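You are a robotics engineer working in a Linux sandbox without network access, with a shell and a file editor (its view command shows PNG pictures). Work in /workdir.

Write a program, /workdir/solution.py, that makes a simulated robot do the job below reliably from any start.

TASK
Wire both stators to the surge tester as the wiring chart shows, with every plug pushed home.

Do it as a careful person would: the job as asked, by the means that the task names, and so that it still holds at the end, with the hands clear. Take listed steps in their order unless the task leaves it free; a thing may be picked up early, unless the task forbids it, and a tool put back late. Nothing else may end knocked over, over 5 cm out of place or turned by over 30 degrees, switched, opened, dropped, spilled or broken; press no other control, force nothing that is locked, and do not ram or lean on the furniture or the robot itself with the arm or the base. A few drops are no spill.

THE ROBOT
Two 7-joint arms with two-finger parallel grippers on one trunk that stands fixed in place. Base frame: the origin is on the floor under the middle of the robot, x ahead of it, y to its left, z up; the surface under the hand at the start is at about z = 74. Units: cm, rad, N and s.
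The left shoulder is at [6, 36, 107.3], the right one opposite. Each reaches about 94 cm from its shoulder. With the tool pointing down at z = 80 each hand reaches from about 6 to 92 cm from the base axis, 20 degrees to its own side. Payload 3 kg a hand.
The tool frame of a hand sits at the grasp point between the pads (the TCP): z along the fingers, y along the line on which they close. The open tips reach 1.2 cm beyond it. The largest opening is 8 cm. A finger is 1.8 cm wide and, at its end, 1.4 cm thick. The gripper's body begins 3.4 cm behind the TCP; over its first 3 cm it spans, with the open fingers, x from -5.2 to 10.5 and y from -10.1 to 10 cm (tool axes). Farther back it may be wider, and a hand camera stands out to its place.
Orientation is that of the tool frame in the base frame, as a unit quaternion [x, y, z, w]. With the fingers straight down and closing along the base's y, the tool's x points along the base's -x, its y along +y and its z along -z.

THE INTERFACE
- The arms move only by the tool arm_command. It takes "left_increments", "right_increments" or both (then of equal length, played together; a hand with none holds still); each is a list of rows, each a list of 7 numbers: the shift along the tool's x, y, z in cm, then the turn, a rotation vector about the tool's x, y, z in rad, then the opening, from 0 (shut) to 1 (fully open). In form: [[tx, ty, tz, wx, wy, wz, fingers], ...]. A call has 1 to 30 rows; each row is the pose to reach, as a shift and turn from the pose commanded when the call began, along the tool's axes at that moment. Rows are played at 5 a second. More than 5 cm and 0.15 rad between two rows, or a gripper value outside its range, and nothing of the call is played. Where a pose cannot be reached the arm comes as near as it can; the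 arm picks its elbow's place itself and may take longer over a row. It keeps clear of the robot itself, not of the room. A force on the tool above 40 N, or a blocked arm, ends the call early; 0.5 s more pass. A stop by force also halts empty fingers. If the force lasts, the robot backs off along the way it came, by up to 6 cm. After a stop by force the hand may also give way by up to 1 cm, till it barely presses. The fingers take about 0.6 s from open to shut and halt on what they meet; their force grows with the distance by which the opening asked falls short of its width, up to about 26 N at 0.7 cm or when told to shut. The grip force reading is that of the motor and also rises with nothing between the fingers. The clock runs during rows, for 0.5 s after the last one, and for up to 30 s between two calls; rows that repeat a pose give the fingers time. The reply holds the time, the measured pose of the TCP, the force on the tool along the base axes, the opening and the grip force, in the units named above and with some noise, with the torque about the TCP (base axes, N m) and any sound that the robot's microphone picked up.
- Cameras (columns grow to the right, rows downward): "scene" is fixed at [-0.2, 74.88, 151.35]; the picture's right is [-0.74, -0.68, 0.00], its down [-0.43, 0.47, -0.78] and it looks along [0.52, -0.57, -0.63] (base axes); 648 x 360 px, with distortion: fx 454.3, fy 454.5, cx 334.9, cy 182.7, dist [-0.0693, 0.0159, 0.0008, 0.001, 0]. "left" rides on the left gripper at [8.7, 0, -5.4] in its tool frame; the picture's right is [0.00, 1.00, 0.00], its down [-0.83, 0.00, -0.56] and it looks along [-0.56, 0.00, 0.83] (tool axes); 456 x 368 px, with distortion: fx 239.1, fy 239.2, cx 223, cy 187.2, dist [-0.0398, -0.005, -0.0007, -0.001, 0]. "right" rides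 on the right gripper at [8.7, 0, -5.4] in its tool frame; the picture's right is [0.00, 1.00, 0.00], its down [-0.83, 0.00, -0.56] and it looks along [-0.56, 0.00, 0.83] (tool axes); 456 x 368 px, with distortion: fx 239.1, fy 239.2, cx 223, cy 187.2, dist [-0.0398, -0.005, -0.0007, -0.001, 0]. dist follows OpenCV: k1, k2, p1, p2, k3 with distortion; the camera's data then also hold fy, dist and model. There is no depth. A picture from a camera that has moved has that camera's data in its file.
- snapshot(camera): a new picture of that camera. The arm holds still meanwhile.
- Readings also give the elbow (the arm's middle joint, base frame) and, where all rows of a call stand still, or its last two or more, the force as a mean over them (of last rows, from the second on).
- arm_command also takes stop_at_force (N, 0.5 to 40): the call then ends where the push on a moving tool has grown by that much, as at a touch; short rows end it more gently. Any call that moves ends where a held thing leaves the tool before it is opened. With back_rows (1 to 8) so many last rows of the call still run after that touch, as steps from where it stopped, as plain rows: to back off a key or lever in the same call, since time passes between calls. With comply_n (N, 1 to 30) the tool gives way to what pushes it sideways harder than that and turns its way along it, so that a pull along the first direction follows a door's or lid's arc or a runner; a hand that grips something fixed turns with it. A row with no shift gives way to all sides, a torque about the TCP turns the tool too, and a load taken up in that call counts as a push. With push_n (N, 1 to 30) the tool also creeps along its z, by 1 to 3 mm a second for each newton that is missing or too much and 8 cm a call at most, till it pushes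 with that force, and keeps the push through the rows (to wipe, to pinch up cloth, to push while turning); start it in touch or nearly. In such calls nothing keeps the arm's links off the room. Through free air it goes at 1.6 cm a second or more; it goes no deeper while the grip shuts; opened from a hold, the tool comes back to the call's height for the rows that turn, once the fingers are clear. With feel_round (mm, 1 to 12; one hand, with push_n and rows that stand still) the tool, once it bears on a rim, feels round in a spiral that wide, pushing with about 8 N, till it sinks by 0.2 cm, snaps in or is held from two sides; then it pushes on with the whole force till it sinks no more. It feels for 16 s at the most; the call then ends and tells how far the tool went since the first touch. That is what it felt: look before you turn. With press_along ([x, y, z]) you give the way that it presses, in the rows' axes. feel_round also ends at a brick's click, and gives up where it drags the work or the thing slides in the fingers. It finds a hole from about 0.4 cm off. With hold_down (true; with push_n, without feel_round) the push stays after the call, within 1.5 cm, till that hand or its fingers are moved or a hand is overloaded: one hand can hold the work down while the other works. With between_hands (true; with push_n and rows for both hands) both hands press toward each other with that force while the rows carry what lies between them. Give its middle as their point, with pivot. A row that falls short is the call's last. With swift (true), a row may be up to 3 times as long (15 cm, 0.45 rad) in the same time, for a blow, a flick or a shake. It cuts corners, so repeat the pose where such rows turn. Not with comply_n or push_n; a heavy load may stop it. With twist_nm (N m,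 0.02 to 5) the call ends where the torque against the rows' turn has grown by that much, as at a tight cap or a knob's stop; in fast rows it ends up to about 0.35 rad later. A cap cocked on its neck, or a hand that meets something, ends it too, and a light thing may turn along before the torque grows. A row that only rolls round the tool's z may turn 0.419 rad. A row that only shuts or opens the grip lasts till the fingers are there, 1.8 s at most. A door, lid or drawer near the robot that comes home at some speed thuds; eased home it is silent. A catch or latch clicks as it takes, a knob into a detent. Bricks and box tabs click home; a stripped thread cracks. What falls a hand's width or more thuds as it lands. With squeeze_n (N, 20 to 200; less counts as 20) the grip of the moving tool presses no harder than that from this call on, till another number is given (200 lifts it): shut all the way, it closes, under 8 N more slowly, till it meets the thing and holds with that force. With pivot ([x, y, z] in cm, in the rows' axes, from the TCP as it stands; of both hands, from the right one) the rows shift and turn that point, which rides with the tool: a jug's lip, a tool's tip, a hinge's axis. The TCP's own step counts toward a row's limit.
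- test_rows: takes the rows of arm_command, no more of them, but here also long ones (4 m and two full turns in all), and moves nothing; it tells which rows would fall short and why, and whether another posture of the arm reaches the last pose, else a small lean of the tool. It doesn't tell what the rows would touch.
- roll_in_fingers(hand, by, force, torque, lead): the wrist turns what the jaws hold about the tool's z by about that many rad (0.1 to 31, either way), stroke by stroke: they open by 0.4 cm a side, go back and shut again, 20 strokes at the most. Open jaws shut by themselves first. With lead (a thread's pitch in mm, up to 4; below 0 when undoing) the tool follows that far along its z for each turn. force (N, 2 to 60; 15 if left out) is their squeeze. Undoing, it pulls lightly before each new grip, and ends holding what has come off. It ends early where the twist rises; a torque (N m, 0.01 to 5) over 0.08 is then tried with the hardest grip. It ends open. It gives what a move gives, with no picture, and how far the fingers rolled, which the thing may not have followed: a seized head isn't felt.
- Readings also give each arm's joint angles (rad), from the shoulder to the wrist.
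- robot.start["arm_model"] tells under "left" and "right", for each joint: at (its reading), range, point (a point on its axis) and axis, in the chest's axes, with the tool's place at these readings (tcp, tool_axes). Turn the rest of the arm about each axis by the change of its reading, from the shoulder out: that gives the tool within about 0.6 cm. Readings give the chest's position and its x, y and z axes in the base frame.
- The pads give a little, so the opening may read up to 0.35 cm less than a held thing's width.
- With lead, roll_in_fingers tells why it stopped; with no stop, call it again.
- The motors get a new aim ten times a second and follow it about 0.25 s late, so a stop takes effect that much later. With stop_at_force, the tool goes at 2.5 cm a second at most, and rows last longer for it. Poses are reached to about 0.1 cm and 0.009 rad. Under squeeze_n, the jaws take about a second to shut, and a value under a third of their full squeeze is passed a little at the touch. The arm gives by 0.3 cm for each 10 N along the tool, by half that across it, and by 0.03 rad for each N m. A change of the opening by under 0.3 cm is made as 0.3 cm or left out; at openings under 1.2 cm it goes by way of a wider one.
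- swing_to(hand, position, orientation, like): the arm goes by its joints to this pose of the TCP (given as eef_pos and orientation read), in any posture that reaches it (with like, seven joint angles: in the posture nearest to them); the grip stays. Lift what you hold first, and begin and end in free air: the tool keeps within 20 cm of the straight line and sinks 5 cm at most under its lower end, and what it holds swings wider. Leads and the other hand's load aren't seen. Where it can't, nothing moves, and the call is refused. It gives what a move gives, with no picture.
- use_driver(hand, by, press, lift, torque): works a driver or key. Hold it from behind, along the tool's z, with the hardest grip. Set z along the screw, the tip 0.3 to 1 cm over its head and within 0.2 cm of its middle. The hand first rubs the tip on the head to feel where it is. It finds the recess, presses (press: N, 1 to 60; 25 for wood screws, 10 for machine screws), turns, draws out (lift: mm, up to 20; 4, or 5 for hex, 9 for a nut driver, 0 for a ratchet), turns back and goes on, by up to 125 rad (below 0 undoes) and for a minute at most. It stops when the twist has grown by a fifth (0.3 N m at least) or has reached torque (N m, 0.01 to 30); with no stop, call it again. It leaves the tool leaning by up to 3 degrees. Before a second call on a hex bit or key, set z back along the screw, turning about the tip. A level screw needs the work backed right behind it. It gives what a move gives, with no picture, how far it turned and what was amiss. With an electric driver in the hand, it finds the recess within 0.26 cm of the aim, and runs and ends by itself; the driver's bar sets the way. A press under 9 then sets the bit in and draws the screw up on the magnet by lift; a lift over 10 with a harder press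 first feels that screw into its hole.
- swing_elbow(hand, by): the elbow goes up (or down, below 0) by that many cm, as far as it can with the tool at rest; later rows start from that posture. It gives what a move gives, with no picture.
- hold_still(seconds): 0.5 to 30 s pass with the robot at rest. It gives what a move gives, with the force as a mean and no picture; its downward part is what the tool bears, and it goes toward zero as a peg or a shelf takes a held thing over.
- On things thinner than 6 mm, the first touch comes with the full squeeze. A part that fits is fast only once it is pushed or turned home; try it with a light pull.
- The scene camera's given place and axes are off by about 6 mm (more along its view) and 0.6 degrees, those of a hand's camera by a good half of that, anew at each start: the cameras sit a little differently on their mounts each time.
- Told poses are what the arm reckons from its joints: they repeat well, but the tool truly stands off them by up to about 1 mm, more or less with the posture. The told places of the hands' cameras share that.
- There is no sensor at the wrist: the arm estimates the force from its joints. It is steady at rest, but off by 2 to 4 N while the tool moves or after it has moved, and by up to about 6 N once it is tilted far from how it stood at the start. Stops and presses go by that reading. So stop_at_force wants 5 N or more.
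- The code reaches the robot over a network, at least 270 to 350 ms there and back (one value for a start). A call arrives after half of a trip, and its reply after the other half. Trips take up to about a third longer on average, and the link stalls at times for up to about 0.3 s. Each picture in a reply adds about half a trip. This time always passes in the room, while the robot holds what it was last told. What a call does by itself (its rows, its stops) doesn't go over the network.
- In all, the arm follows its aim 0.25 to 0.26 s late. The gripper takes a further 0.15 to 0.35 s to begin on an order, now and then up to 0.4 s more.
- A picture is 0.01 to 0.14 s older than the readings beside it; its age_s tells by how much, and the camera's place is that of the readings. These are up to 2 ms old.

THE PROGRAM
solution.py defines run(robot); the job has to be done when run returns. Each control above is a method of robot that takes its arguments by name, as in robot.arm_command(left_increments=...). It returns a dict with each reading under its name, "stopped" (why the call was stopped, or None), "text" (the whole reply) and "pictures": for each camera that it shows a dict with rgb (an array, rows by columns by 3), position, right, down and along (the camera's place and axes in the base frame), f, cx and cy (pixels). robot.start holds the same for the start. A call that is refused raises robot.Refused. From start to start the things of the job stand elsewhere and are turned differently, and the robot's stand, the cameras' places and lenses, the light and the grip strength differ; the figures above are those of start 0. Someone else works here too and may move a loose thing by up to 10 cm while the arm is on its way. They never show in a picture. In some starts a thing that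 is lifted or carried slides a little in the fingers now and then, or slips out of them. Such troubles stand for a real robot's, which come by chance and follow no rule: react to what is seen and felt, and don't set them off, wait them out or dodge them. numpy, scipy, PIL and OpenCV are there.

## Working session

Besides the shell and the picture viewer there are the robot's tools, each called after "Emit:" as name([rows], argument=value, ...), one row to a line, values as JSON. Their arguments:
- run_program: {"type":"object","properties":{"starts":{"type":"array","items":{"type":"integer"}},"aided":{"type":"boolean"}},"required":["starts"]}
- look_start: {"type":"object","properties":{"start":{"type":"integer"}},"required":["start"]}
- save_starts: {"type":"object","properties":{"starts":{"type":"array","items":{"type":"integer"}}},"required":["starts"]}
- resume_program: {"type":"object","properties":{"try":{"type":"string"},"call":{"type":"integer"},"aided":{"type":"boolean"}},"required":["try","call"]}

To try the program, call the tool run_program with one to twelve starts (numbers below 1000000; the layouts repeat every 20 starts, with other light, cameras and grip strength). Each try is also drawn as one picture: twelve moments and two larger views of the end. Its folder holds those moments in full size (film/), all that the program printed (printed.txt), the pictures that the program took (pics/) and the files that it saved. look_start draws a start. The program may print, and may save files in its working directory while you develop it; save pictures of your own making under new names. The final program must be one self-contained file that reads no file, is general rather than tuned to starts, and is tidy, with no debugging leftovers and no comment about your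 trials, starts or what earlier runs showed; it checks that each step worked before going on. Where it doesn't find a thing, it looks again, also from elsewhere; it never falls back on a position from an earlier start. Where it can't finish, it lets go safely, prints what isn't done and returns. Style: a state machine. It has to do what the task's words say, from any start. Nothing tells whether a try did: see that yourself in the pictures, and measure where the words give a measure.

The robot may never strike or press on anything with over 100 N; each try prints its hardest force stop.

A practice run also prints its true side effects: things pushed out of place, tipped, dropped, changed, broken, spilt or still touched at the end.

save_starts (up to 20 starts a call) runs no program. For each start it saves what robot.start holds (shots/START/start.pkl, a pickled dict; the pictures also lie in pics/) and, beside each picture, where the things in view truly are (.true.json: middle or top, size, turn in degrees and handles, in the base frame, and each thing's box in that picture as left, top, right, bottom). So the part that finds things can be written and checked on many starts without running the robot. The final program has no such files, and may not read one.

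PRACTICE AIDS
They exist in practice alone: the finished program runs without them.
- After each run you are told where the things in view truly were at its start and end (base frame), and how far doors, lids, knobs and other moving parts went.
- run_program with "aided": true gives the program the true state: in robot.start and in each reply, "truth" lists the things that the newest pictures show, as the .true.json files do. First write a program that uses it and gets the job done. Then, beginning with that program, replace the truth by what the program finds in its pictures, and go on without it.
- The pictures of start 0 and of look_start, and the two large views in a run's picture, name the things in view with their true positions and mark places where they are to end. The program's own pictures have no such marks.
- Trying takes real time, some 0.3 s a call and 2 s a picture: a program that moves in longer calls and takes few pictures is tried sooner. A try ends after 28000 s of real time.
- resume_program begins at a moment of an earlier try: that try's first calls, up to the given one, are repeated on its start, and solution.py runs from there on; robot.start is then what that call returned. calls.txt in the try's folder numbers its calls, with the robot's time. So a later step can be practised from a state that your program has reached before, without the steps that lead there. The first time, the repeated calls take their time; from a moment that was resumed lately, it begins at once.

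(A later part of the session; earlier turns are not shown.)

Emit:
run_program(starts=[68,69,70,60,52,53,59,75])

```text
start 68: the program ran to its end; ended at 1935 s after 832 calls; force stops 1, the hardest at 40 N; side effects: none; picture: runs/028_start68/film.png
truly, at the start (base frame, cm): red test lead middle [33.1, 38.2, 74.3]; red plug middle [33.9, 26.6, 74.6], turned 105.0 degrees; red plug middle [37.8, 27.6, 74.6], turned 108.0 degrees; red test lead middle [54.1, -40.1, 74.4]; red plug middle [54.6, -28.7, 74.6], turned -104.0 degrees; red plug middle [58.3, -29.1, 74.6], turned 87.0 degrees; yellow test lead middle [49.6, -33.7, 74.4]; yellow plug middle [46.5, -22.5, 74.6], turned 169.0 degrees; yellow plug middle [50.4, -22.2, 74.6], turned 174.0 degrees; yellow test lead middle [63.4, 36.7, 74.3]; yellow plug middle [63.4, 25.1, 74.6], turned 105.0 degrees; yellow plug middle [67.3, 25.8, 74.6], turned 97.0 degrees; blue test lead middle [69.0, -37.5, 74.3]; blue plug middle [65.9, -26.3, 74.6], turned 89.0 degrees; blue plug middle [69.9, -25.9, 74.6], turned 101.0 degrees; blue test lead middle [48.7, 36.7, 74.3]
truly, at the end (base frame, cm): red test lead middle [58.6, 1.3, 82.8]; red plug middle [50.6, -1.7, 81.1], turned 85.0 degrees; red plug middle [59.0, 9.6, 80.1], turned -94.0 degrees; red test lead middle [57.4, 18.6, 86.1]; red plug middle [50.6, 14.7, 81.1], turned 97.0 degrees; red plug middle [59.1, 13.4, 80.1], turned -88.0 degrees; yellow test lead middle [50.7, 1.9, 83.1]; yellow plug middle [58.7, 2.0, 80.1], turned -96.0 degrees; yellow plug middle [50.7, -5.5, 81.1], turned 95.0 degrees; yellow test lead middle [51.2, 5.2, 82.3]; yellow plug middle [50.6, 10.9, 81.1], turned -92.0 degrees; yellow plug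 middle [58.8, 5.8, 80.1], turned 96.0 degrees; blue test lead middle [51.4, -0.5, 81.8]; blue plug middle [58.5, -1.8, 80.1], turned -90.0 degrees; blue plug middle [50.6, 7.1, 81.1], turned 88.0 degrees; blue test lead middle [51.1, -1.8, 83.6]
filled 16 real 3443

start 69: the program ran to its end; ended at 2003 s after 903 calls; force stops 0; side effects: none; picture: runs/028_start69/film.png
truly, at the start (base frame, cm): red test lead middle [56.1, 32.8, 74.3]; red plug middle [54.3, 21.3, 74.6], turned 93.0 degrees; red plug middle [58.3, 21.4, 74.6], turned 95.0 degrees; red test lead middle [69.2, -42.1, 74.6]; red plug middle [67.4, -30.3, 74.6], turned -117.0 degrees; red plug middle [72.6, -31.0, 74.6], turned -100.0 degrees; yellow test lead middle [64.5, -42.1, 74.3]; yellow plug middle [60.6, -31.2, 74.6], turned 108.0 degrees; yellow plug middle [64.5, -30.5, 74.6], turned 94.0 degrees; yellow test lead middle [81.3, 28.3, 74.3]; yellow plug middle [76.6, 17.7, 74.6], turned 81.0 degrees; yellow plug middle [80.5, 16.7, 74.6], turned 73.0 degrees; blue test lead middle [71.8, -40.1, 74.6]; blue plug middle [78.0, -30.6, 74.6], turned -39.0 degrees; blue plug middle [79.9, -31.9, 74.6], turned -27.0 degrees; blue test lead middle [62.3, 30.9, 74.3]
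truly, at the end (base frame, cm): red test lead middle [64.6, 5.6, 84.0]; red plug middle [65.4, 8.9, 81.1], turned -93.0 degrees; red plug middle [72.9, 8.4, 80.1], turned 100.0 degrees; red test lead middle [67.1, 0.0, 87.1]; red plug middle [73.1, 4.6, 80.1], turned -179.0 degrees; red plug middle [65.4, -7.5, 81.1], turned 90.0 degrees; yellow test lead middle [65.3, -1.2, 82.2]; yellow plug middle [73.3, 0.8, 80.1], turned -90.0 degrees; yellow plug middle [65.4, 5.1, 81.1], turned 86.0 degrees; yellow test lead middle [64.2, -4.7, 82.8]; yellow plug middle [73.5, -3.0, 80.1], turned -90.0 degrees; yellow plug middle [65.4, -11.3, 81.1], turned 92.0 degrees; blue test lead middle [73.6, -0.2, 83.2]; blue plug middle [65.4, 1.3, 81.1], turned 94.0 degrees; blue plug middle [73.6, -6.8, 80.1], turned -89.0 degrees; blue test lead middle [72.6, -17.0, 82.6]
filled 16 real 3176

start 70: the program ran to its end; ended at 1848 s after 781 calls; force stops 0; side effects: none; picture: runs/028_start70/film.png
truly, at the start (base frame, cm): red test lead middle [40.4, 38.9, 74.3]; red plug middle [33.1, 29.6, 74.6], turned 61.0 degrees; red plug middle [35.1, 29.4, 74.6], turned 58.0 degrees; red test lead middle [50.9, -34.5, 74.3]; red plug middle [49.2, -23.1, 74.6], turned 91.0 degrees; red plug middle [53.2, -23.2, 74.6], turned 92.0 degrees; yellow test lead middle [41.2, -34.2, 74.4]; yellow plug middle [41.7, -22.5, 74.6], turned 0.0 degrees; yellow plug middle [45.5, -23.5, 74.6], turned 4.0 degrees; yellow test lead middle [59.6, 34.4, 74.3]; yellow plug middle [57.3, 23.1, 74.6], turned 94.0 degrees; yellow plug middle [61.3, 23.0, 74.6], turned 85.0 degrees; blue test lead middle [61.0, -36.6, 74.3]; blue plug middle [61.8, -25.0, 74.6], turned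 69.0 degrees; blue plug middle [65.7, -26.0, 74.6], turned 81.0 degrees; blue test lead middle [42.8, 38.7, 74.5]
truly, at the end (base frame, cm): red test lead middle [53.9, 1.3, 83.5]; red plug middle [45.2, -2.2, 81.1], turned 85.0 degrees; red plug middle [54.0, 9.6, 80.1], turned -91.0 degrees; red test lead middle [48.7, 9.0, 81.5]; red plug middle [54.1, 13.4, 80.1], turned -92.0 degrees; red plug middle [44.5, 14.2, 81.2], turned 90.0 degrees; yellow test lead middle [53.0, 12.0, 84.5]; yellow plug middle [44.7, 10.4, 81.1], turned 94.0 degrees; yellow plug middle [54.0, 5.8, 80.1], turned -89.0 degrees; yellow test lead middle [45.7, 2.3, 83.1]; yellow plug middle [53.9, 2.0, 80.1], turned -90.0 degrees; yellow plug middle [45.4, -5.9, 81.1], turned 91.0 degrees; blue test lead middle [44.7, -5.7, 83.5]; blue plug middle [45.6, -9.7, 81.1], turned -92.0 degrees; blue plug middle [53.8, -5.6, 80.1], turned 88.0 degrees; blue test lead middle [45.8, -1.3, 82.2]
filled 16 real 3043

start 60: the program ran to its end; ended at 1196 s after 524 calls; force stops 1, the hardest at 40 N; side effects: surge plug3b is still touched; picture: runs/028_start60/film.png
truly, at the start (base frame, cm): red test lead middle [33.2, 33.9, 74.3]; red plug middle [36.8, 22.9, 74.6], turned 128.0 degrees; red plug middle [40.3, 24.7, 74.6], turned 133.0 degrees; red test lead middle [56.0, -35.0, 74.3]; red plug middle [54.0, -23.6, 74.6], turned 92.0 degrees; red plug middle [58.1, -23.6, 74.6], turned 93.0 degrees; yellow test lead middle [49.2, -39.1, 74.3]; yellow plug middle [46.7, -27.8, 74.6], turned 154.0 degrees; yellow plug middle [49.7, -27.5, 74.6], turned 97.0 degrees; yellow test lead middle [63.1, 32.5, 74.3]; yellow plug middle [61.3, 21.0, 74.6], turned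 96.0 degrees; yellow plug middle [65.3, 21.1, 74.6], turned 88.0 degrees; blue test lead middle [72.8, -32.7, 74.3]; blue plug middle [68.2, -22.0, 74.6], turned 97.0 degrees; blue plug middle [72.1, -21.1, 74.6], turned 108.0 degrees; blue test lead middle [47.6, 33.0, 74.3]
truly, at the end (base frame, cm): red test lead middle [59.4, 1.2, 83.1]; red plug middle [51.1, -3.6, 81.1], turned 87.0 degrees; red plug middle [59.0, 9.5, 80.1], turned -94.0 degrees; red test lead middle [55.8, 7.3, 87.3]; red plug middle [51.0, 12.8, 81.2], turned 92.0 degrees; red plug middle [59.1, 13.3, 80.1], turned -95.0 degrees; yellow test lead middle [58.1, 12.2, 87.0]; yellow plug middle [51.0, 9.0, 81.1], turned 93.0 degrees; yellow plug middle [59.0, 5.7, 80.1], turned -90.0 degrees; yellow test lead middle [55.8, -8.6, 92.5]; yellow plug middle [59.1, 1.9, 80.1], turned -87.0 degrees; yellow plug middle [57.0, -21.1, 92.8], turned 91.0 degrees; blue test lead middle [72.8, -32.7, 74.3]; blue plug middle [68.2, -22.0, 74.6], turned 97.0 degrees; blue plug middle [72.1, -21.1, 74.6], turned 108.0 degrees; blue test lead middle [47.6, 33.0, 74.3]
Traceback (most recent call last):
  File "solution.py", line 1651, in run
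    job.run(first)
    ~~~~~~~^^^^^^^
  File "solution.py", line 917, in run
    state = state()
  File "solution.py", line 1345, in <lambda>
    return lambda: self.withdraw(hand, self.arms.pose(hand))
                   ~~~~~~~~~~~~~^^^^^^^^^^^^^^^^^^^^^^^^^^^^
  File "solution.py", line 1629, in g
    return f(j, *a)
  File "solution.py", line 1354, in withdraw
    self.slip_out(hand, position[2] + 5, tries)
    ~~~~~~~~~~~~~^^^^^^^^^^^^^^^^^^^^^^^^^^^^^^
  File "solution.py", line 1582, in g
    out = f(*a, **k); after(out, *a, **k); return out
                      ~~~~~^^^^^^^^^^^^^^
TypeError: <lambda>() takes 4 positional arguments but 5 were given

filled 9 real 2111

start 52: the program ran to its end; ended at 1872 s after 816 calls; force stops 0; side effects: none; picture: runs/028_start52/film.png
truly, at the start (base frame, cm): red test lead middle [40.7, 36.7, 74.3]; red plug middle [41.2, 25.1, 74.6], turned 104.0 degrees; red plug middle [45.1, 25.9, 74.6], turned 106.0 degrees; red test lead middle [64.3, -35.5, 74.3]; red plug middle [58.9, -25.2, 74.6], turned 110.0 degrees; red plug middle [62.7, -24.0, 74.6], turned 111.0 degrees; yellow test lead middle [53.0, -33.7, 74.3]; yellow plug middle [50.9, -22.3, 74.6], turned 96.0 degrees; yellow plug middle [54.9, -22.3, 74.6], turned 86.0 degrees; yellow test lead middle [72.7, 32.8, 74.3]; yellow plug middle [69.6, 21.6, 74.6], turned 89.0 degrees; yellow plug middle [73.5, 21.2, 74.6], turned 81.0 degrees; blue test lead middle [70.9, -35.6, 74.3]; blue plug middle [68.6, -24.3, 74.6], turned 84.0 degrees; blue plug middle [72.6, -24.2, 74.6], turned 96.0 degrees; blue test lead middle [58.7, 32.4, 74.4]
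truly, at the end (base frame, cm): red test lead middle [63.1, 1.5, 83.1]; red plug middle [54.5, -2.1, 81.1], turned 86.0 degrees; red plug middle [62.8, 9.0, 80.1], turned -93.0 degrees; red test lead middle [54.7, 9.0, 81.7]; red plug middle [62.7, 12.8, 80.1], turned -89.0 degrees; red plug middle [53.7, 14.2, 81.1], turned 74.0 degrees; yellow test lead middle [62.1, 11.7, 83.9]; yellow plug middle [53.9, 10.4, 81.1], turned 95.0 degrees; yellow plug middle [62.9, 5.2, 80.1], turned -88.0 degrees; yellow test lead middle [55.1, 2.0, 82.6]; yellow plug middle [63.0, 1.4, 80.1], turned -90.0 degrees; yellow plug middle [54.7, -5.9, 81.1], turned 91.0 degrees; blue test lead middle [54.0, -6.1, 83.5]; blue plug middle [54.9, -9.7, 81.1], turned -90.0 degrees; blue plug middle [63.1, -6.2, 80.1], turned 88.0 degrees; blue test lead middle [54.1, 0.7, 83.1]
filled 16 real 3251

start 53: the program ran to its end; ended at 1901 s after 807 calls; force stops 0; side effects: none; picture: runs/028_start53/film.png
truly, at the start (base frame, cm): red test lead middle [33.6, 28.1, 74.3]; red plug middle [38.4, 17.5, 74.6], turned 135.0 degrees; red plug middle [41.7, 19.8, 74.6], turned 138.0 degrees; red test lead middle [58.8, -43.8, 74.3]; red plug middle [54.1, -33.2, 74.6], turned 106.0 degrees; red plug middle [58.0, -32.3, 74.6], turned 107.0 degrees; yellow test lead middle [48.3, -41.7, 74.3]; yellow plug middle [46.0, -30.3, 74.6], turned 97.0 degrees; yellow plug middle [50.0, -30.2, 74.6], turned 87.0 degrees; yellow test lead middle [65.2, 30.9, 74.3]; yellow plug middle [61.6, 19.9, 74.6], turned 87.0 degrees; yellow plug middle [65.5, 19.3, 74.6], turned 79.0 degrees; blue test lead middle [66.7, -41.9, 74.3]; blue plug middle [64.7, -30.5, 74.6], turned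 83.0 degrees; blue plug middle [68.7, -30.5, 74.6], turned 95.0 degrees; blue test lead middle [50.8, 32.9, 74.4]
truly, at the end (base frame, cm): red test lead middle [59.0, -4.0, 83.0]; red plug middle [50.5, -7.9, 81.1], turned 86.0 degrees; red plug middle [59.5, 4.5, 80.1], turned -95.0 degrees; red test lead middle [56.9, 13.2, 84.6]; red plug middle [50.6, 8.5, 81.1], turned 96.0 degrees; red plug middle [59.6, 8.3, 80.1], turned -87.0 degrees; yellow test lead middle [50.8, -1.1, 82.0]; yellow plug middle [59.4, 0.7, 80.1], turned -91.0 degrees; yellow plug middle [50.6, 4.7, 81.1], turned 88.0 degrees; yellow test lead middle [50.0, -4.0, 83.2]; yellow plug middle [59.3, -3.1, 80.1], turned -91.0 degrees; yellow plug middle [50.5, -11.7, 81.1], turned 91.0 degrees; blue test lead middle [49.9, -11.4, 83.5]; blue plug middle [50.4, -15.5, 81.1], turned -88.0 degrees; blue plug middle [59.1, -10.7, 80.1], turned 104.0 degrees; blue test lead middle [50.3, -4.4, 83.7]
filled 16 real 3379

start 59: the program ran to its end; ended at 1836 s after 802 calls; force stops 0; side effects: none; picture: runs/028_start59/film.png
truly, at the start (base frame, cm): red test lead middle [38.6, 28.4, 74.3]; red plug middle [39.3, 16.8, 74.6], turned 105.0 degrees; red plug middle [43.2, 17.8, 74.6], turned 107.0 degrees; red test lead middle [59.9, -40.4, 74.3]; red plug middle [57.9, -29.0, 74.6], turned 92.0 degrees; red plug middle [61.9, -29.0, 74.6], turned 93.0 degrees; yellow test lead middle [53.1, -40.1, 74.3]; yellow plug middle [51.0, -28.6, 74.6], turned 96.0 degrees; yellow plug middle [55.0, -28.6, 74.6], turned 86.0 degrees; yellow test lead middle [67.6, 25.6, 74.3]; yellow plug middle [67.3, 14.0, 74.6], turned 103.0 degrees; yellow plug middle [71.2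, 14.6, 74.6], turned 95.0 degrees; blue test lead middle [67.4, -46.3, 74.3]; blue plug middle [65.3, -34.9, 74.6], turned 84.0 degrees; blue plug middle [69.3, -34.9, 74.6], turned 95.0 degrees; blue test lead middle [55.7, 31.4, 74.3]
truly, at the end (base frame, cm): red test lead middle [62.9, -6.7, 85.2]; red plug middle [55.6, -9.4, 81.1], turned 82.0 degrees; red plug middle [63.5, 3.0, 80.1], turned -93.0 degrees; red test lead middle [60.9, 11.9, 84.7]; red plug middle [55.5, 6.9, 81.1], turned 96.0 degrees; red plug middle [63.5, 6.8, 80.1], turned -89.0 degrees; yellow test lead middle [55.8, -3.0, 82.1]; yellow plug middle [63.4, -0.8, 80.1], turned -91.0 degrees; yellow plug middle [55.5, 3.1, 81.1], turned 89.0 degrees; yellow test lead middle [64.1, -11.7, 84.2]; yellow plug middle [55.7, -13.3, 81.1], turned 90.0 degrees; yellow plug middle [63.4, -4.6, 80.1], turned -91.0 degrees; blue test lead middle [54.2, -12.2, 82.9]; blue plug middle [55.7, -17.1, 81.1], turned -82.0 degrees; blue plug middle [63.3, -12.2, 80.1], turned 86.0 degrees; blue test lead middle [54.7, -6.2, 81.7]
filled 16 real 2983

start 75: the program ran to its end; ended at 1897 s after 818 calls; force stops 0; side effects: none; picture: runs/028_start75/film.png
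truly, at the start (base frame, cm): red test lead middle [47.2, 28.6, 74.3]; red plug middle [46.7, 17.0, 74.6], turned 99.0 degrees; red plug middle [50.7, 17.5, 74.6], turned 101.0 degrees; red test lead middle [66.8, -49.1, 74.3]; red plug middle [63.4, -38.0, 74.6], turned 99.0 degrees; red plug middle [67.4, -37.5, 74.6], turned 100.0 degrees; yellow test lead middle [54.5, -45.4, 74.4]; yellow plug middle [55.2, -34.3, 74.6], turned -7.0 degrees; yellow plug middle [59.4, -34.5, 74.6], turned 2.0 degrees; yellow test lead middle [73.8, 26.9, 74.3]; yellow plug middle [72.4, 15.4, 74.6], turned 98.0 degrees; yellow plug middle [76.4, 15.6, 74.6], turned 90.0 degrees; blue test lead middle [74.4, -48.1, 74.3]; blue plug middle [70.9, -37.0, 74.6], turned 91.0 degrees; blue plug middle [74.9, -36.5, 74.6], turned 103.0 degrees; blue test lead middle [59.9, 24.3, 74.4]
truly, at the end (base frame, cm): red test lead middle [69.0, -8.2, 83.0]; red plug middle [60.3, -12.5, 81.1], turned 84.0 degrees; red plug middle [69.0, -0.5, 80.1], turned -91.0 degrees; red test lead middle [64.2, -1.8, 82.1]; red plug middle [69.1, 3.3, 80.1], turned -90.0 degrees; red plug middle [60.4, 3.9, 81.1], turned 91.0 degrees; yellow test lead middle [67.4, -14.2, 82.8]; yellow plug middle [60.3, -16.3, 81.1], turned 92.0 degrees; yellow plug middle [69.0, -8.1, 80.4], turned -88.0 degrees; yellow test lead middle [60.8, -4.8, 82.2]; yellow plug middle [60.4, 0.1, 81.1], turned -95.0 degrees; yellow plug middle [69.0, -4.3, 80.1], turned 94.0 degrees; blue test lead middle [61.2, -14.4, 85.6]; blue plug middle [60.4, -20.1, 81.1], turned -89.0 degrees; blue plug middle [69.0, -15.7, 80.1], turned 89.0 degrees; blue test lead middle [60.4, -9.8, 83.1]
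filled 16 real 3256
```

```bash
cd /workdir; for s in 68 69 70 60 52 53 59 75; do echo "== $s"; grep -E "FAILURE|GIVEUP|heard [^s]|STOPPED|Traceback|SHORT|slipped|STATE (draw_back|push_back|let_hang|lay_down|unplug)|INSERT.*False" runs/028_start$s/log.txt | cut -c1-210; done
```

```text
== 68
291 678 STATE draw_back (3, 5, 'yellow')
293 684    FAILURE a plug could not be brought into the open
390 913 STATE push_back (3, 5, 'yellow')
391 916    FAILURE a plug could not be brought into the open
640 1455    INSERT (6, 3, 'green') miss [0. 0. 0.] depth 1.27 False F [5.1 0.7 1.2] None
688 1578    STOPPED stopped in row 4 (left hand): the force on the tool passed its limit at 40 N (the readings None
688 1578    FAILURE stopped in row 4 (left hand): the force on the tool passed its limit at 40 N (the readings are from 
690 1582    heard pop
== 69
133 305    FAILURE the hanging plug could not be gripped
213 497 STATE push_back (4, 2, 'blue')
214 501    FAILURE a plug could not be brought into the open
312 723 STATE push_back (1, 4, 'red')
313 726    FAILURE a plug could not be brought into the open
324 749 STATE push_back (1, 4, 'red')
325 753    FAILURE a plug could not be brought into the open
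339 782 STATE draw_back (1, 4, 'red')
341 788    FAILURE a plug could not be brought into the open
692 1546    INSERT (7, 7, 'green') miss [0. 0. 0.] depth 0.03 False F [ 1.1 -0.6  2.4] None
741 1668 STATE push_back (1, 4, 'red')
742 1672    FAILURE a plug could not be brought into the open
753 1691 STATE push_back (1, 4, 'red')
754 1694    STOPPED stopped in row 11 (right hand): the force on the tool changed by as much as was asked; the 10
754 1694    FAILURE a plug could not be brought into the open
774 1724 STATE push_back (1, 4, 'red')
775 1728    FAILURE a plug could not be brought into the open
== 70
213 499 STATE push_back (1, 4, 'red')
214 502    FAILURE a plug could not be brought into the open
418 983    FAILURE the hanging plug could not be gripped
698 1632    FAILURE the hanging plug could not be gripped
== 60
466 1066    INSERT (3, 5, 'yellow') miss [0. 0. 0.] depth 1.36 False F [ 2.  -4.2  1.3] None
486 1111    INSERT (3, 5, 'yellow') miss [0. 0. 0.] depth 1.58 False F [5.  0.3 4.6] None
502 1146    STOPPED stopped in row 11 (left hand): the force on the tool passed its limit at 40 N (the reading None
502 1146    FAILURE stopped in row 11 (left hand): the force on the tool passed its limit at 40 N (the readings are from
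504 1150    heard pop
504 1150    SHORT left [-0.09  0.32 -0.57] 0 deg goal [57.96  1.92 95.1 ] [-1.494, -0.527, 2.101, 2.166, 0.449, 0.424, -2.786] 
506 1152    SHORT left [ 0.15 -0.36  0.38] 0 deg goal [57.98  1.94 85.3 ] [-1.719, -0.665, 2.382, 2.133, 0.595, 0.248, -2.861] 
519 1184    STOPPED stopped in row 12 (left hand): the force on the tool changed by as much as was asked; the  9
519 1184    FAILURE a cord caught on a hand
524 1196 Traceback (most recent call last):
== 52
303 687    INSERT (2, 1, 'yellow') miss [0. 0. 0.] depth 1.59 False F [0.  0.7 1.5] None
699 1603 STATE draw_back (7, 7, 'green')
701 1610    FAILURE a plug could not be brought into the open
712 1629 STATE push_back (7, 7, 'green')
713 1633    FAILURE a plug could not be brought into the open
== 53
351 815    INSERT (3, 5, 'yellow') miss [0. 0. 0.] depth 1.11 False F [ 0.9 -4.   4.7] None
370 862    INSERT (3, 5, 'yellow') miss [0. 0. 0.] depth 1.41 False F [ 3.7 -2.2  5.6] None
439 1038    FAILURE the hanging plug could not be gripped
628 1469    FAILURE the hanging plug could not be gripped
== 59
319 732    FAILURE the hanging plug could not be gripped
331 751    FAILURE the hanging plug could not be gripped
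703 1600 STATE draw_back (3, 5, 'yellow')
705 1606    FAILURE a plug could not be brought into the open
== 75
400 929 STATE push_back (3, 5, 'yellow')
401 933    FAILURE a plug could not be brought into the open
413 957 STATE draw_back (3, 5, 'yellow')
415 963    FAILURE a plug could not be brought into the open
426 985 STATE push_back (3, 5, 'yellow')
427 988    FAILURE a plug could not be brought into the open
```

```bash
cd /workdir; cat dev/debug.py; grep -n "INSERT" runs/028_start75/log.txt | cut -c1-220
```

```text
# ================= practice wrapper (not part of the final program) =================
import pickle, base64, time, traceback
np.set_printoptions(precision=2, suppress=True, linewidth=200)
LOG = open('log.txt', 'w')
class Spy:
    def __init__(s, r, n0=0):
        s.r, s.n, s.start, s.Refused, s.t, s.truth = r, n0, r.start, r.Refused, 0, []
    def __getattr__(s, name):
        def call(**k):
            out = getattr(s.r, name)(**k); s.n += 1; s.t = out.get('t', s.t)
            if 'truth' in out: s.truth = out['truth']
            if name == 'snapshot':
                s.last = 'c%03d_%s' % (s.n, k['camera']); p = out['pictures'][k['camera']]
                log('   pic', s.last)
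            if out.get('stopped') and not (k.get('stop_at_force') in (6, 7) and 'changed by' in out['stopped']): log('   STOPPED', out['stopped'][:90], k.get('stop_at_force'))
            if 'heard:' in out.get('text', ''): log('   heard', out['text'].partition('heard:')[2][:40].strip().split('\n')[0])
            return out
        return call
def log(*a):
    print('%d %.0f' % (SPY.n, SPY.t), *a, file=LOG, flush=True)
def truth_near(p, d=3):
    c = [(np.linalg.norm(np.array(t['centre']) - p), t) for t in SPY.truth if 'tilt' in t and 'plug' in t['name']]
    c = min(c, key=lambda x: x[0], default=None)
    return (c[1]['centre'], c[1]['tilt']) if c and c[0] < d else None
def show(p):
    return None if not p else '%s ax%s s%.2f' % (p.middle, p.axis, p.support)
def wrap(owner, name, after):
    f = owner[name] if isinstance(owner, dict) else getattr(owner, name)
    def g(*a, **k):
        out = f(*a, **k); after(out, *a, **k); return out
    g.__name__ = name
    owner.__setitem__(name, g) if isinstance(owner, dict) else setattr(owner, name, g)
G = globals()
wrap(G, 'find_hanging', lambda o, *a: log('   hanging', show(o), o and ('centre', o.at([0, 0, .4]), truth_near(o.middle))))
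wrap(G, 'find_chart', lambda o, *a: log('   chart', o))
wrap(G, 'read_chart', lambda o, *a: log('   wiring', o))
wrap(G, 'free_part', lambda o, v, w, c, p: log('   free', v.hand, c, round(o[0]), o[1] - {c}, p.middle, '%.2f' % p.support) if o[0] < 42 else None)
wrap(G, 'fit_row', lambda o, r, p, rings: log('   row', r, sorted(rings), (o - p) * [1, 1, 1, 57]))
wrap(Job, 'measure_rows', lambda o, j, h: log('   rows', h, j.rows[h], j.arms.mount_error[h] * [1, 1, 1, 100, 100, 100], j.white[h]))
def _held(o, j, v, g, z=None):
    w = o and o.carried_by(*j.arms.pose(v.hand))
    log('   held', v.hand, show(o), 'w', j.arms.width(v.hand), 'pinned' if z else '', o and ('centre', w.at([0, 0, .4]), 'tilt %.0f' % np.degrees(np.arccos(-w.axis[2])), truth_near(w.middle)))
wrap(Job, 'measure_held', _held)
wrap(Job, 'note_failure', lambda o, j, r, weight=1: log('   FAILURE', str(r)[:100]))
def _shift(o, A, h, by, *a):
    if False: log('   shift', by, 'tip', JOB.tip(h) - getattr(SPY, 'socket', 0), 'F', A.force(h), truth_near(JOB.tip(h), 5))
wrap(Arms, 'shift', _shift)
def _move(o, A, step=0, guard=None, **paths):
    for h, path in paths.items():
        p, R = A.pose(h); e, a = p - path[-1][0], np.degrees(angle_between(R, path[-1][1]))
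        if np.linalg.norm(e) > 0.5 or a > 2: log('   SHORT', h, e, '%.0f deg' % a, 'goal', path[-1][0], A.reading[h + '_joint angles'], A.reading['text'].partition('as far as the arm can')[2][:90].replace('\n', ' '))
wrap(Arms, 'move', _move)
wrap(Arms, 'unwind', lambda o, A, h, p: log('   unwound', h, A.reading[h + '_joint angles'], A.is_at(h, p)))
wrap(Job, 'slip_out', lambda o, j, h, t: log('   slipped out', h, j.arms.pose(h)[0], j.arms.force(h)))
wrap(Arms, 'wait', lambda o, A, s: log('   waited', A.force('left'), A.force('right')) if max(np.linalg.norm(A.force(h)) for h in HANDS) > 5 else None)
wrap(Arms, 'feel', lambda o, A, h, by, *a: log('   feel', h, by, o, 'at', A.pose(h)[0], 'F', A.force(h), *(('tip', JOB.tip(h) - getattr(SPY, 'socket', 0), truth_near(JOB.tip(h), 5)) if JOB.held.get(h) else ())))
wrap(G, 'locate', lambda o, *a: log('   located', show(o), ('centre', o.at([0, 0, .4]), 'tilt %.0f' % np.degrees(np.arccos(-o.axis[2])), truth_near(o.middle))))
wrap(Arms, 'grip', lambda o, A, h, w: log('   grip', h, w, '->', A.width(h), A.reading[h + '_grip_force'], A.pose(h)[0], 'F', A.force(h)))
wrap(Arms, 'press', lambda o, A, h, f, s=0, rocking=None: log('   press', f, 'rock' if rocking is not None else '', 'tip', JOB.tip(h) - getattr(SPY, 'socket', 0) if JOB.held.get(h) else A.pose(h)[0], 'F', A.force(h)))
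wrap(Job, 'survey_socket', lambda o, j, h, e: (setattr(SPY, 'socket', o[0]), log('   cords', h, e, o[0], len(o[1]), 'nearest %.2f' % distance_to(o[1], o[0]))))
wrap(Job, 'sweep', lambda o, j, h, e, r: log('   swept', r))
wrap(Job, 'insert', lambda o, j, h, p: log('   INSERT', j.link, 'miss', p - SPY.socket, 'depth %.2f' % o[0], o[1], 'F', j.arms.force(h), truth_near(j.tip(h) + 2.9 * UP, 2)))
wrap(Job, 'touch_deck', lambda o, j, h, s, c: log('   touched', o, show(j.held[h])))
STATES = {}
def spy_state(name):
    f = getattr(Job, name)
    def g(j, *a):
        d = {k: v for k, v in j.__dict__.items() if k not in ('arms', 'overview')}
        pack = lambda x: ({'_cls': type(x).__name__, **{k: pack(v) for k, v in x.__dict__.items()}} if isinstance(x, (Plug, Grasp)) else
                          {k: pack(v) for k, v in x.items()} if isinstance(x, dict) else type(x)(map(pack, x)) if isinstance(x, (tuple, list)) else x)
        STATES[SPY.n, name] = pickle.dumps((pack(d), pack(a), dict(j.arms.opening), j.arms.mount_error, {k: v for k, v in j.arms.reading.items() if k not in ('pictures', 'truth')}))
        pickle.dump(STATES, open('states.pkl', 'wb'))
        extra = (a[0].hand, 'back', a[0].part, 'cost %.1f' % a[0].cost, a[0].pose[0], 'z', a[0].pose[1][:, 2]) if name == 'pick_up' else a[2:] if name == 'take_hanging' else ''
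        log('STATE', name, j.link, *extra)
        if name == 'choose_lead' and len(j.filled) >= 2 * STOP_AFTER and j.to_do: raise GiveUp('practice stop')
        if SPY.t > 2700 and name != 'let_go': raise GiveUp('too long')
        return f(j, *a)
    setattr(Job, name, g)
for n in STATE_NAMES: spy_state(n)
def unpack(x):
    if isinstance(x, dict) and '_cls' in x:
        o = object.__new__(G[x['_cls']]); o.__dict__.update({k: unpack(v) for k, v in x.items() if k != '_cls'}); return o
    return {k: unpack(v) for k, v in x.items()} if isinstance(x, dict) else type(x)(map(unpack, x)) if isinstance(x, (tuple, list)) else x
_init = Job.__init__
def run(robot):
    global SPY, JOB
    SPY = Spy(robot); t0 = time.time()
    if RESUME:
        loaded = [(n, name, pickle.loads(base64.b64decode(blob))) for n, name, blob in RESUME]
        n, name, (d, a, opening, mount, reading) = min(loaded, key=lambda x: abs(x[2][4]['t'] - robot.start.get('t', 0)))
        SPY.n = n; SPY.start = robot.start if 'left_eef_pos' in robot.start else reading
    JOB = job = Job(SPY); first = job.survey
    if RESUME:
        job.__dict__.update(unpack(d)); job.arms.opening, job.arms.mount_error = opening, mount
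        first = lambda: getattr(job, name)(*unpack(a))
        if getattr(job, 'grasp', None): job.lifter = job.grasp.hand
        if 'FIRST' in G: first = G['FIRST'](job, n) or first
    try:
        job.run(first)
    except GiveUp as reason:
        print('Not done:', reason); log('GIVEUP', reason)
        if 'practice' not in str(reason): job.let_go()
    except Exception:
        print(traceback.format_exc()[-900:]); log(traceback.format_exc())
    print('filled', len(job.filled), 'real', round(time.time() - t0))
89:91 190    INSERT (0, 0, 'red') miss [0. 0. 0.] depth 1.82 True F [5.5 1.9 6.7] None
108:109 240    INSERT (0, 0, 'red') miss [0. 0. 0.] depth 1.83 True F [ 3.7 -1.9  4.6] None
183:176 388    INSERT (1, 4, 'red') miss [0. 0. 0.] depth 1.78 True F [ 3.6 -1.9  7.4] None
202:195 440    INSERT (1, 4, 'red') miss [0. 0. 0.] depth 1.82 True F [4.2 1.  4.3] None
277:264 592    INSERT (2, 1, 'yellow') miss [0. 0. 0.] depth 1.84 True F [3.4 1.1 8. ] None
297:288 656    INSERT (2, 1, 'yellow') miss [0. 0. 0.] depth 1.82 True F [ 6.  -1.7  5.4] None
374:355 806    INSERT (6, 3, 'green') miss [0. 0. 0.] depth 1.79 True F [4.2 0.3 5.9] None
395:386 882    INSERT (6, 3, 'green') miss [0. 0. 0.] depth 1.83 True F [ 4.  -3.2  6.3] None
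504:495 1131    INSERT (3, 5, 'yellow') miss [0. 0. 0.] depth 1.94 True F [ 5.8 -1.5  7.2] None
523:515 1185    INSERT (3, 5, 'yellow') miss [0. 0. 0.] depth 1.82 True F [ 2.7 -0.2  1.9] None
597:589 1346    INSERT (4, 2, 'blue') miss [0. 0. 0.] depth 1.92 True F [3.8 0.5 7.9] None
616:613 1411    INSERT (4, 2, 'blue') miss [0. 0. 0.] depth 1.82 True F [ 4.8 -3.4  6.8] None
685:685 1572    INSERT (5, 6, 'blue') miss [0. 0. 0.] depth 1.83 True F [ 3.2 -1.  11.7] None
704:707 1624    INSERT (5, 6, 'blue') miss [0. 0. 0.] depth 1.80 True F [ 4.1 -0.1  1.8] None
779:782 1781    INSERT (7, 7, 'green') miss [0. 0. 0.] depth 1.83 True F [3.8 0.8 6. ] None
798:800 1831    INSERT (7, 7, 'green') miss [0. 0. 0.] depth 1.79 True F [ 4.8 -5.2 10.3] None
```

```bash
cd /workdir; sed -n 484,530p runs/028_start75/log.txt | grep -v " pic " | cut -c1-200; grep -n "press\|INSERT" runs/028_start75/log.txt | sed -n 1,24p | cut -c1-150
```

```text
468 1067 STATE take_stock (3, 5, 'yellow')
469 1069 STATE bring_down (3, 5, 'yellow')
471 1077 STATE plug_in (3, 5, 'yellow')
473 1080    row tester [5] [-0.01 -0.2   0.    0.  ]
475 1083    row tester [4, 5] [-0.05 -0.02  0.   -0.02]
475 1083    cords left ('tester', 3) [68.94 -8.18 79.02] 437 nearest 0.20
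477 1088    feel left [-0.  -0.  -2.4] True at [69.64 -8.18 83.33] F [-0.5  1.5  0.3] tip [1.38 0.02 0.15] None
478 1088    held left [ 0.1  -0.02  1.16] ax[-0.38 -0.    0.92] s0.60 w 1.12 pinned ('centre', array([70.22, -8.18, 81.92]), 'tilt 2', None)
479 1090    touched True [ 0.1  -0.02  1.16] ax[-0.38 -0.    0.92] s0.60
486 1107    swept 2
489 1113    feel left [-0.  -0.  -1.9] True at [68.49 -8.18 82.76] F [1.5 0.6 1.4] tip [ 0.11  0.02 -0.59] None
490 1115    press 12  tip [ 0.11  0.01 -1.22] F [1.  3.7 9.8]
491 1118    press 23  tip [ 0.13  0.02 -1.59] F [-0.8  5.7 23.2]
492 1122    press 23 rock tip [ 0.09 -0.   -1.66] F [ 0.2  5.7 21.9]
493 1127    heard snap
493 1127    press 23 rock tip [ 0.04  0.03 -1.93] F [ 0.8  3.4 22.1]
494 1130    press 23  tip [ 0.06  0.03 -1.94] F [ 2.8  2.9 23.2]
495 1131    INSERT (3, 5, 'yellow') miss [0. 0. 0.] depth 1.94 True F [ 5.8 -1.5  7.2] None
496 1134    grip left 2.4 -> 2.44 0.1 [68.4  -8.16 81.52] F [ 2.6  0.3 -0.5]
496 1134 STATE withdraw (3, 5, 'yellow')
498 1153 STATE take_stock (3, 5, 'yellow')
499 1155 STATE plug_in (3, 5, 'yellow')
501 1157    row fixture [6, 7] [0.01 0.03 0.   0.02]
503 1160    row fixture [5, 6, 7] [ 0.01 -0.03  0.    0.07]
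503 1160    cords right ('fixture', 5) [ 60.38 -16.32  80.1 ] 508 nearest 1.27
505 1166    feel right [-0.  -0.  -2.4] True at [ 59.02 -16.29  84.4 ] F [ 1.  -0.8  0.2] tip [-1.34  0.01 -0.29] None
506 1166    held right [-0.17  0.02  1.02] ax[-0.4   0.    0.92] s0.69 w 1.12 pinned ('centre', array([ 59.18, -16.31,  82.99]), 'tilt 4', None)
507 1168    touched True [-0.17  0.02  1.02] ax[-0.4   0.    0.92] s0.69
511 1176    feel right [-0.  -0.  -1.9] True at [ 60.16 -16.3   83.65] F [ 1.3 -0.5 -3.2] tip [ 0.05  0.   -0.75] None
512 1178    press 12  tip [ 0.08 -0.02 -1.27] F [ 0.5 -2.9 10.4]
513 1180    heard snap
513 1180    press 23  tip [ 0.1   0.   -1.82] F [-1.7 -3.6 22.4]
514 1183    press 23  tip [ 0.1   0.01 -1.82] F [-0.4 -2.  24.1]
515 1185    INSERT (3, 5, 'yellow') miss [0. 0. 0.] depth 1.82 True F [ 2.7 -0.2  1.9] None
516 1186    grip right 2.4 -> 2.44 0.2 [ 60.06 -16.38  82.39] F [ 0.4 -1.5 -1. ]
516 1186 STATE withdraw None
518 1206 STATE take_stock None
519 1208 STATE choose_lead None
521 1213    unwound left [0.599, 0.047, -0.18, 1.993, -0.454, 1.337, -0.997] True
522 1215    unwound right [0.0, -0.091, 0.035, 2.185, -0.541, 1.131, -1.279] True
85:88 183    press 12  tip [ 0.06 -0.07 -1.26] F [ 2.  -2.5  9.4]
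87:89 186    press 23  tip [ 0.1  -0.05 -1.82] F [ 0.4 -1.8 22.5]
88:90 188    press 23  tip [ 0.09 -0.05 -1.82] F [ 0.3 -1.9 22.6]
89:91 190    INSERT (0, 0, 'red') miss [0. 0. 0.] depth 1.82 True F [5.5 1.9 6.7] None
104:106 233    press 12  tip [ 0.08  0.01 -1.26] F [-0.4  1.7  8.6]
106:107 236    press 23  tip [ 0.09 -0.01 -1.83] F [-0.6  2.8 23. ]
107:108 238    press 23  tip [ 0.08 -0.01 -1.83] F [-0.4  2.6 22.6]
108:109 240    INSERT (0, 0, 'red') miss [0. 0. 0.] depth 1.83 True F [ 3.7 -1.9  4.6] None
179:173 382    press 12  tip [-0.   -0.08 -1.21] F [-0.2 -0.9  7.8]
181:174 384    press 23  tip [ 0.07 -0.1  -1.78] F [-0.6  1.2 21.2]
182:175 386    press 23  tip [ 0.09 -0.11 -1.78] F [ 0.6  0.6 24.2]
183:176 388    INSERT (1, 4, 'red') miss [0. 0. 0.] depth 1.78 True F [ 3.6 -1.9  7.4] None
198:192 433    press 12  tip [ 0.1  -0.   -1.32] F [ 0.5 -1.2 11. ]
200:193 436    press 23  tip [ 0.13  0.01 -1.82] F [ 0.7 -1.7 22. ]
201:194 438    press 23  tip [ 0.13  0.01 -1.82] F [ 1.  -1.7 22. ]
202:195 440    INSERT (1, 4, 'red') miss [0. 0. 0.] depth 1.82 True F [4.2 1.  4.3] None
273:261 585    press 12  tip [ 0.02 -0.08 -1.22] F [ 0.3 -3.   7.3]
275:262 588    press 23  tip [ 0.01 -0.06 -1.83] F [-1.3 -2.3 22.2]
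276:263 590    press 23  tip [ 0.01 -0.06 -1.84] F [ 0.5 -0.4 21.4]
277:264 592    INSERT (2, 1, 'yellow') miss [0. 0. 0.] depth 1.84 True F [3.4 1.1 8. ] None
293:285 650    press 12  tip [ 0.06  0.01 -1.3 ] F [ 1.2  1.7 12.4]
295:286 653    press 23  tip [ 0.07 -0.03 -1.82] F [ 1.   2.2 24.2]
296:287 655    press 23  tip [ 0.07 -0.03 -1.82] F [ 1.9  1.3 21.9]
297:288 656    INSERT (2, 1, 'yellow') miss [0. 0. 0.] depth 1.82 True F [ 6.  -1.7  5.4] None
```

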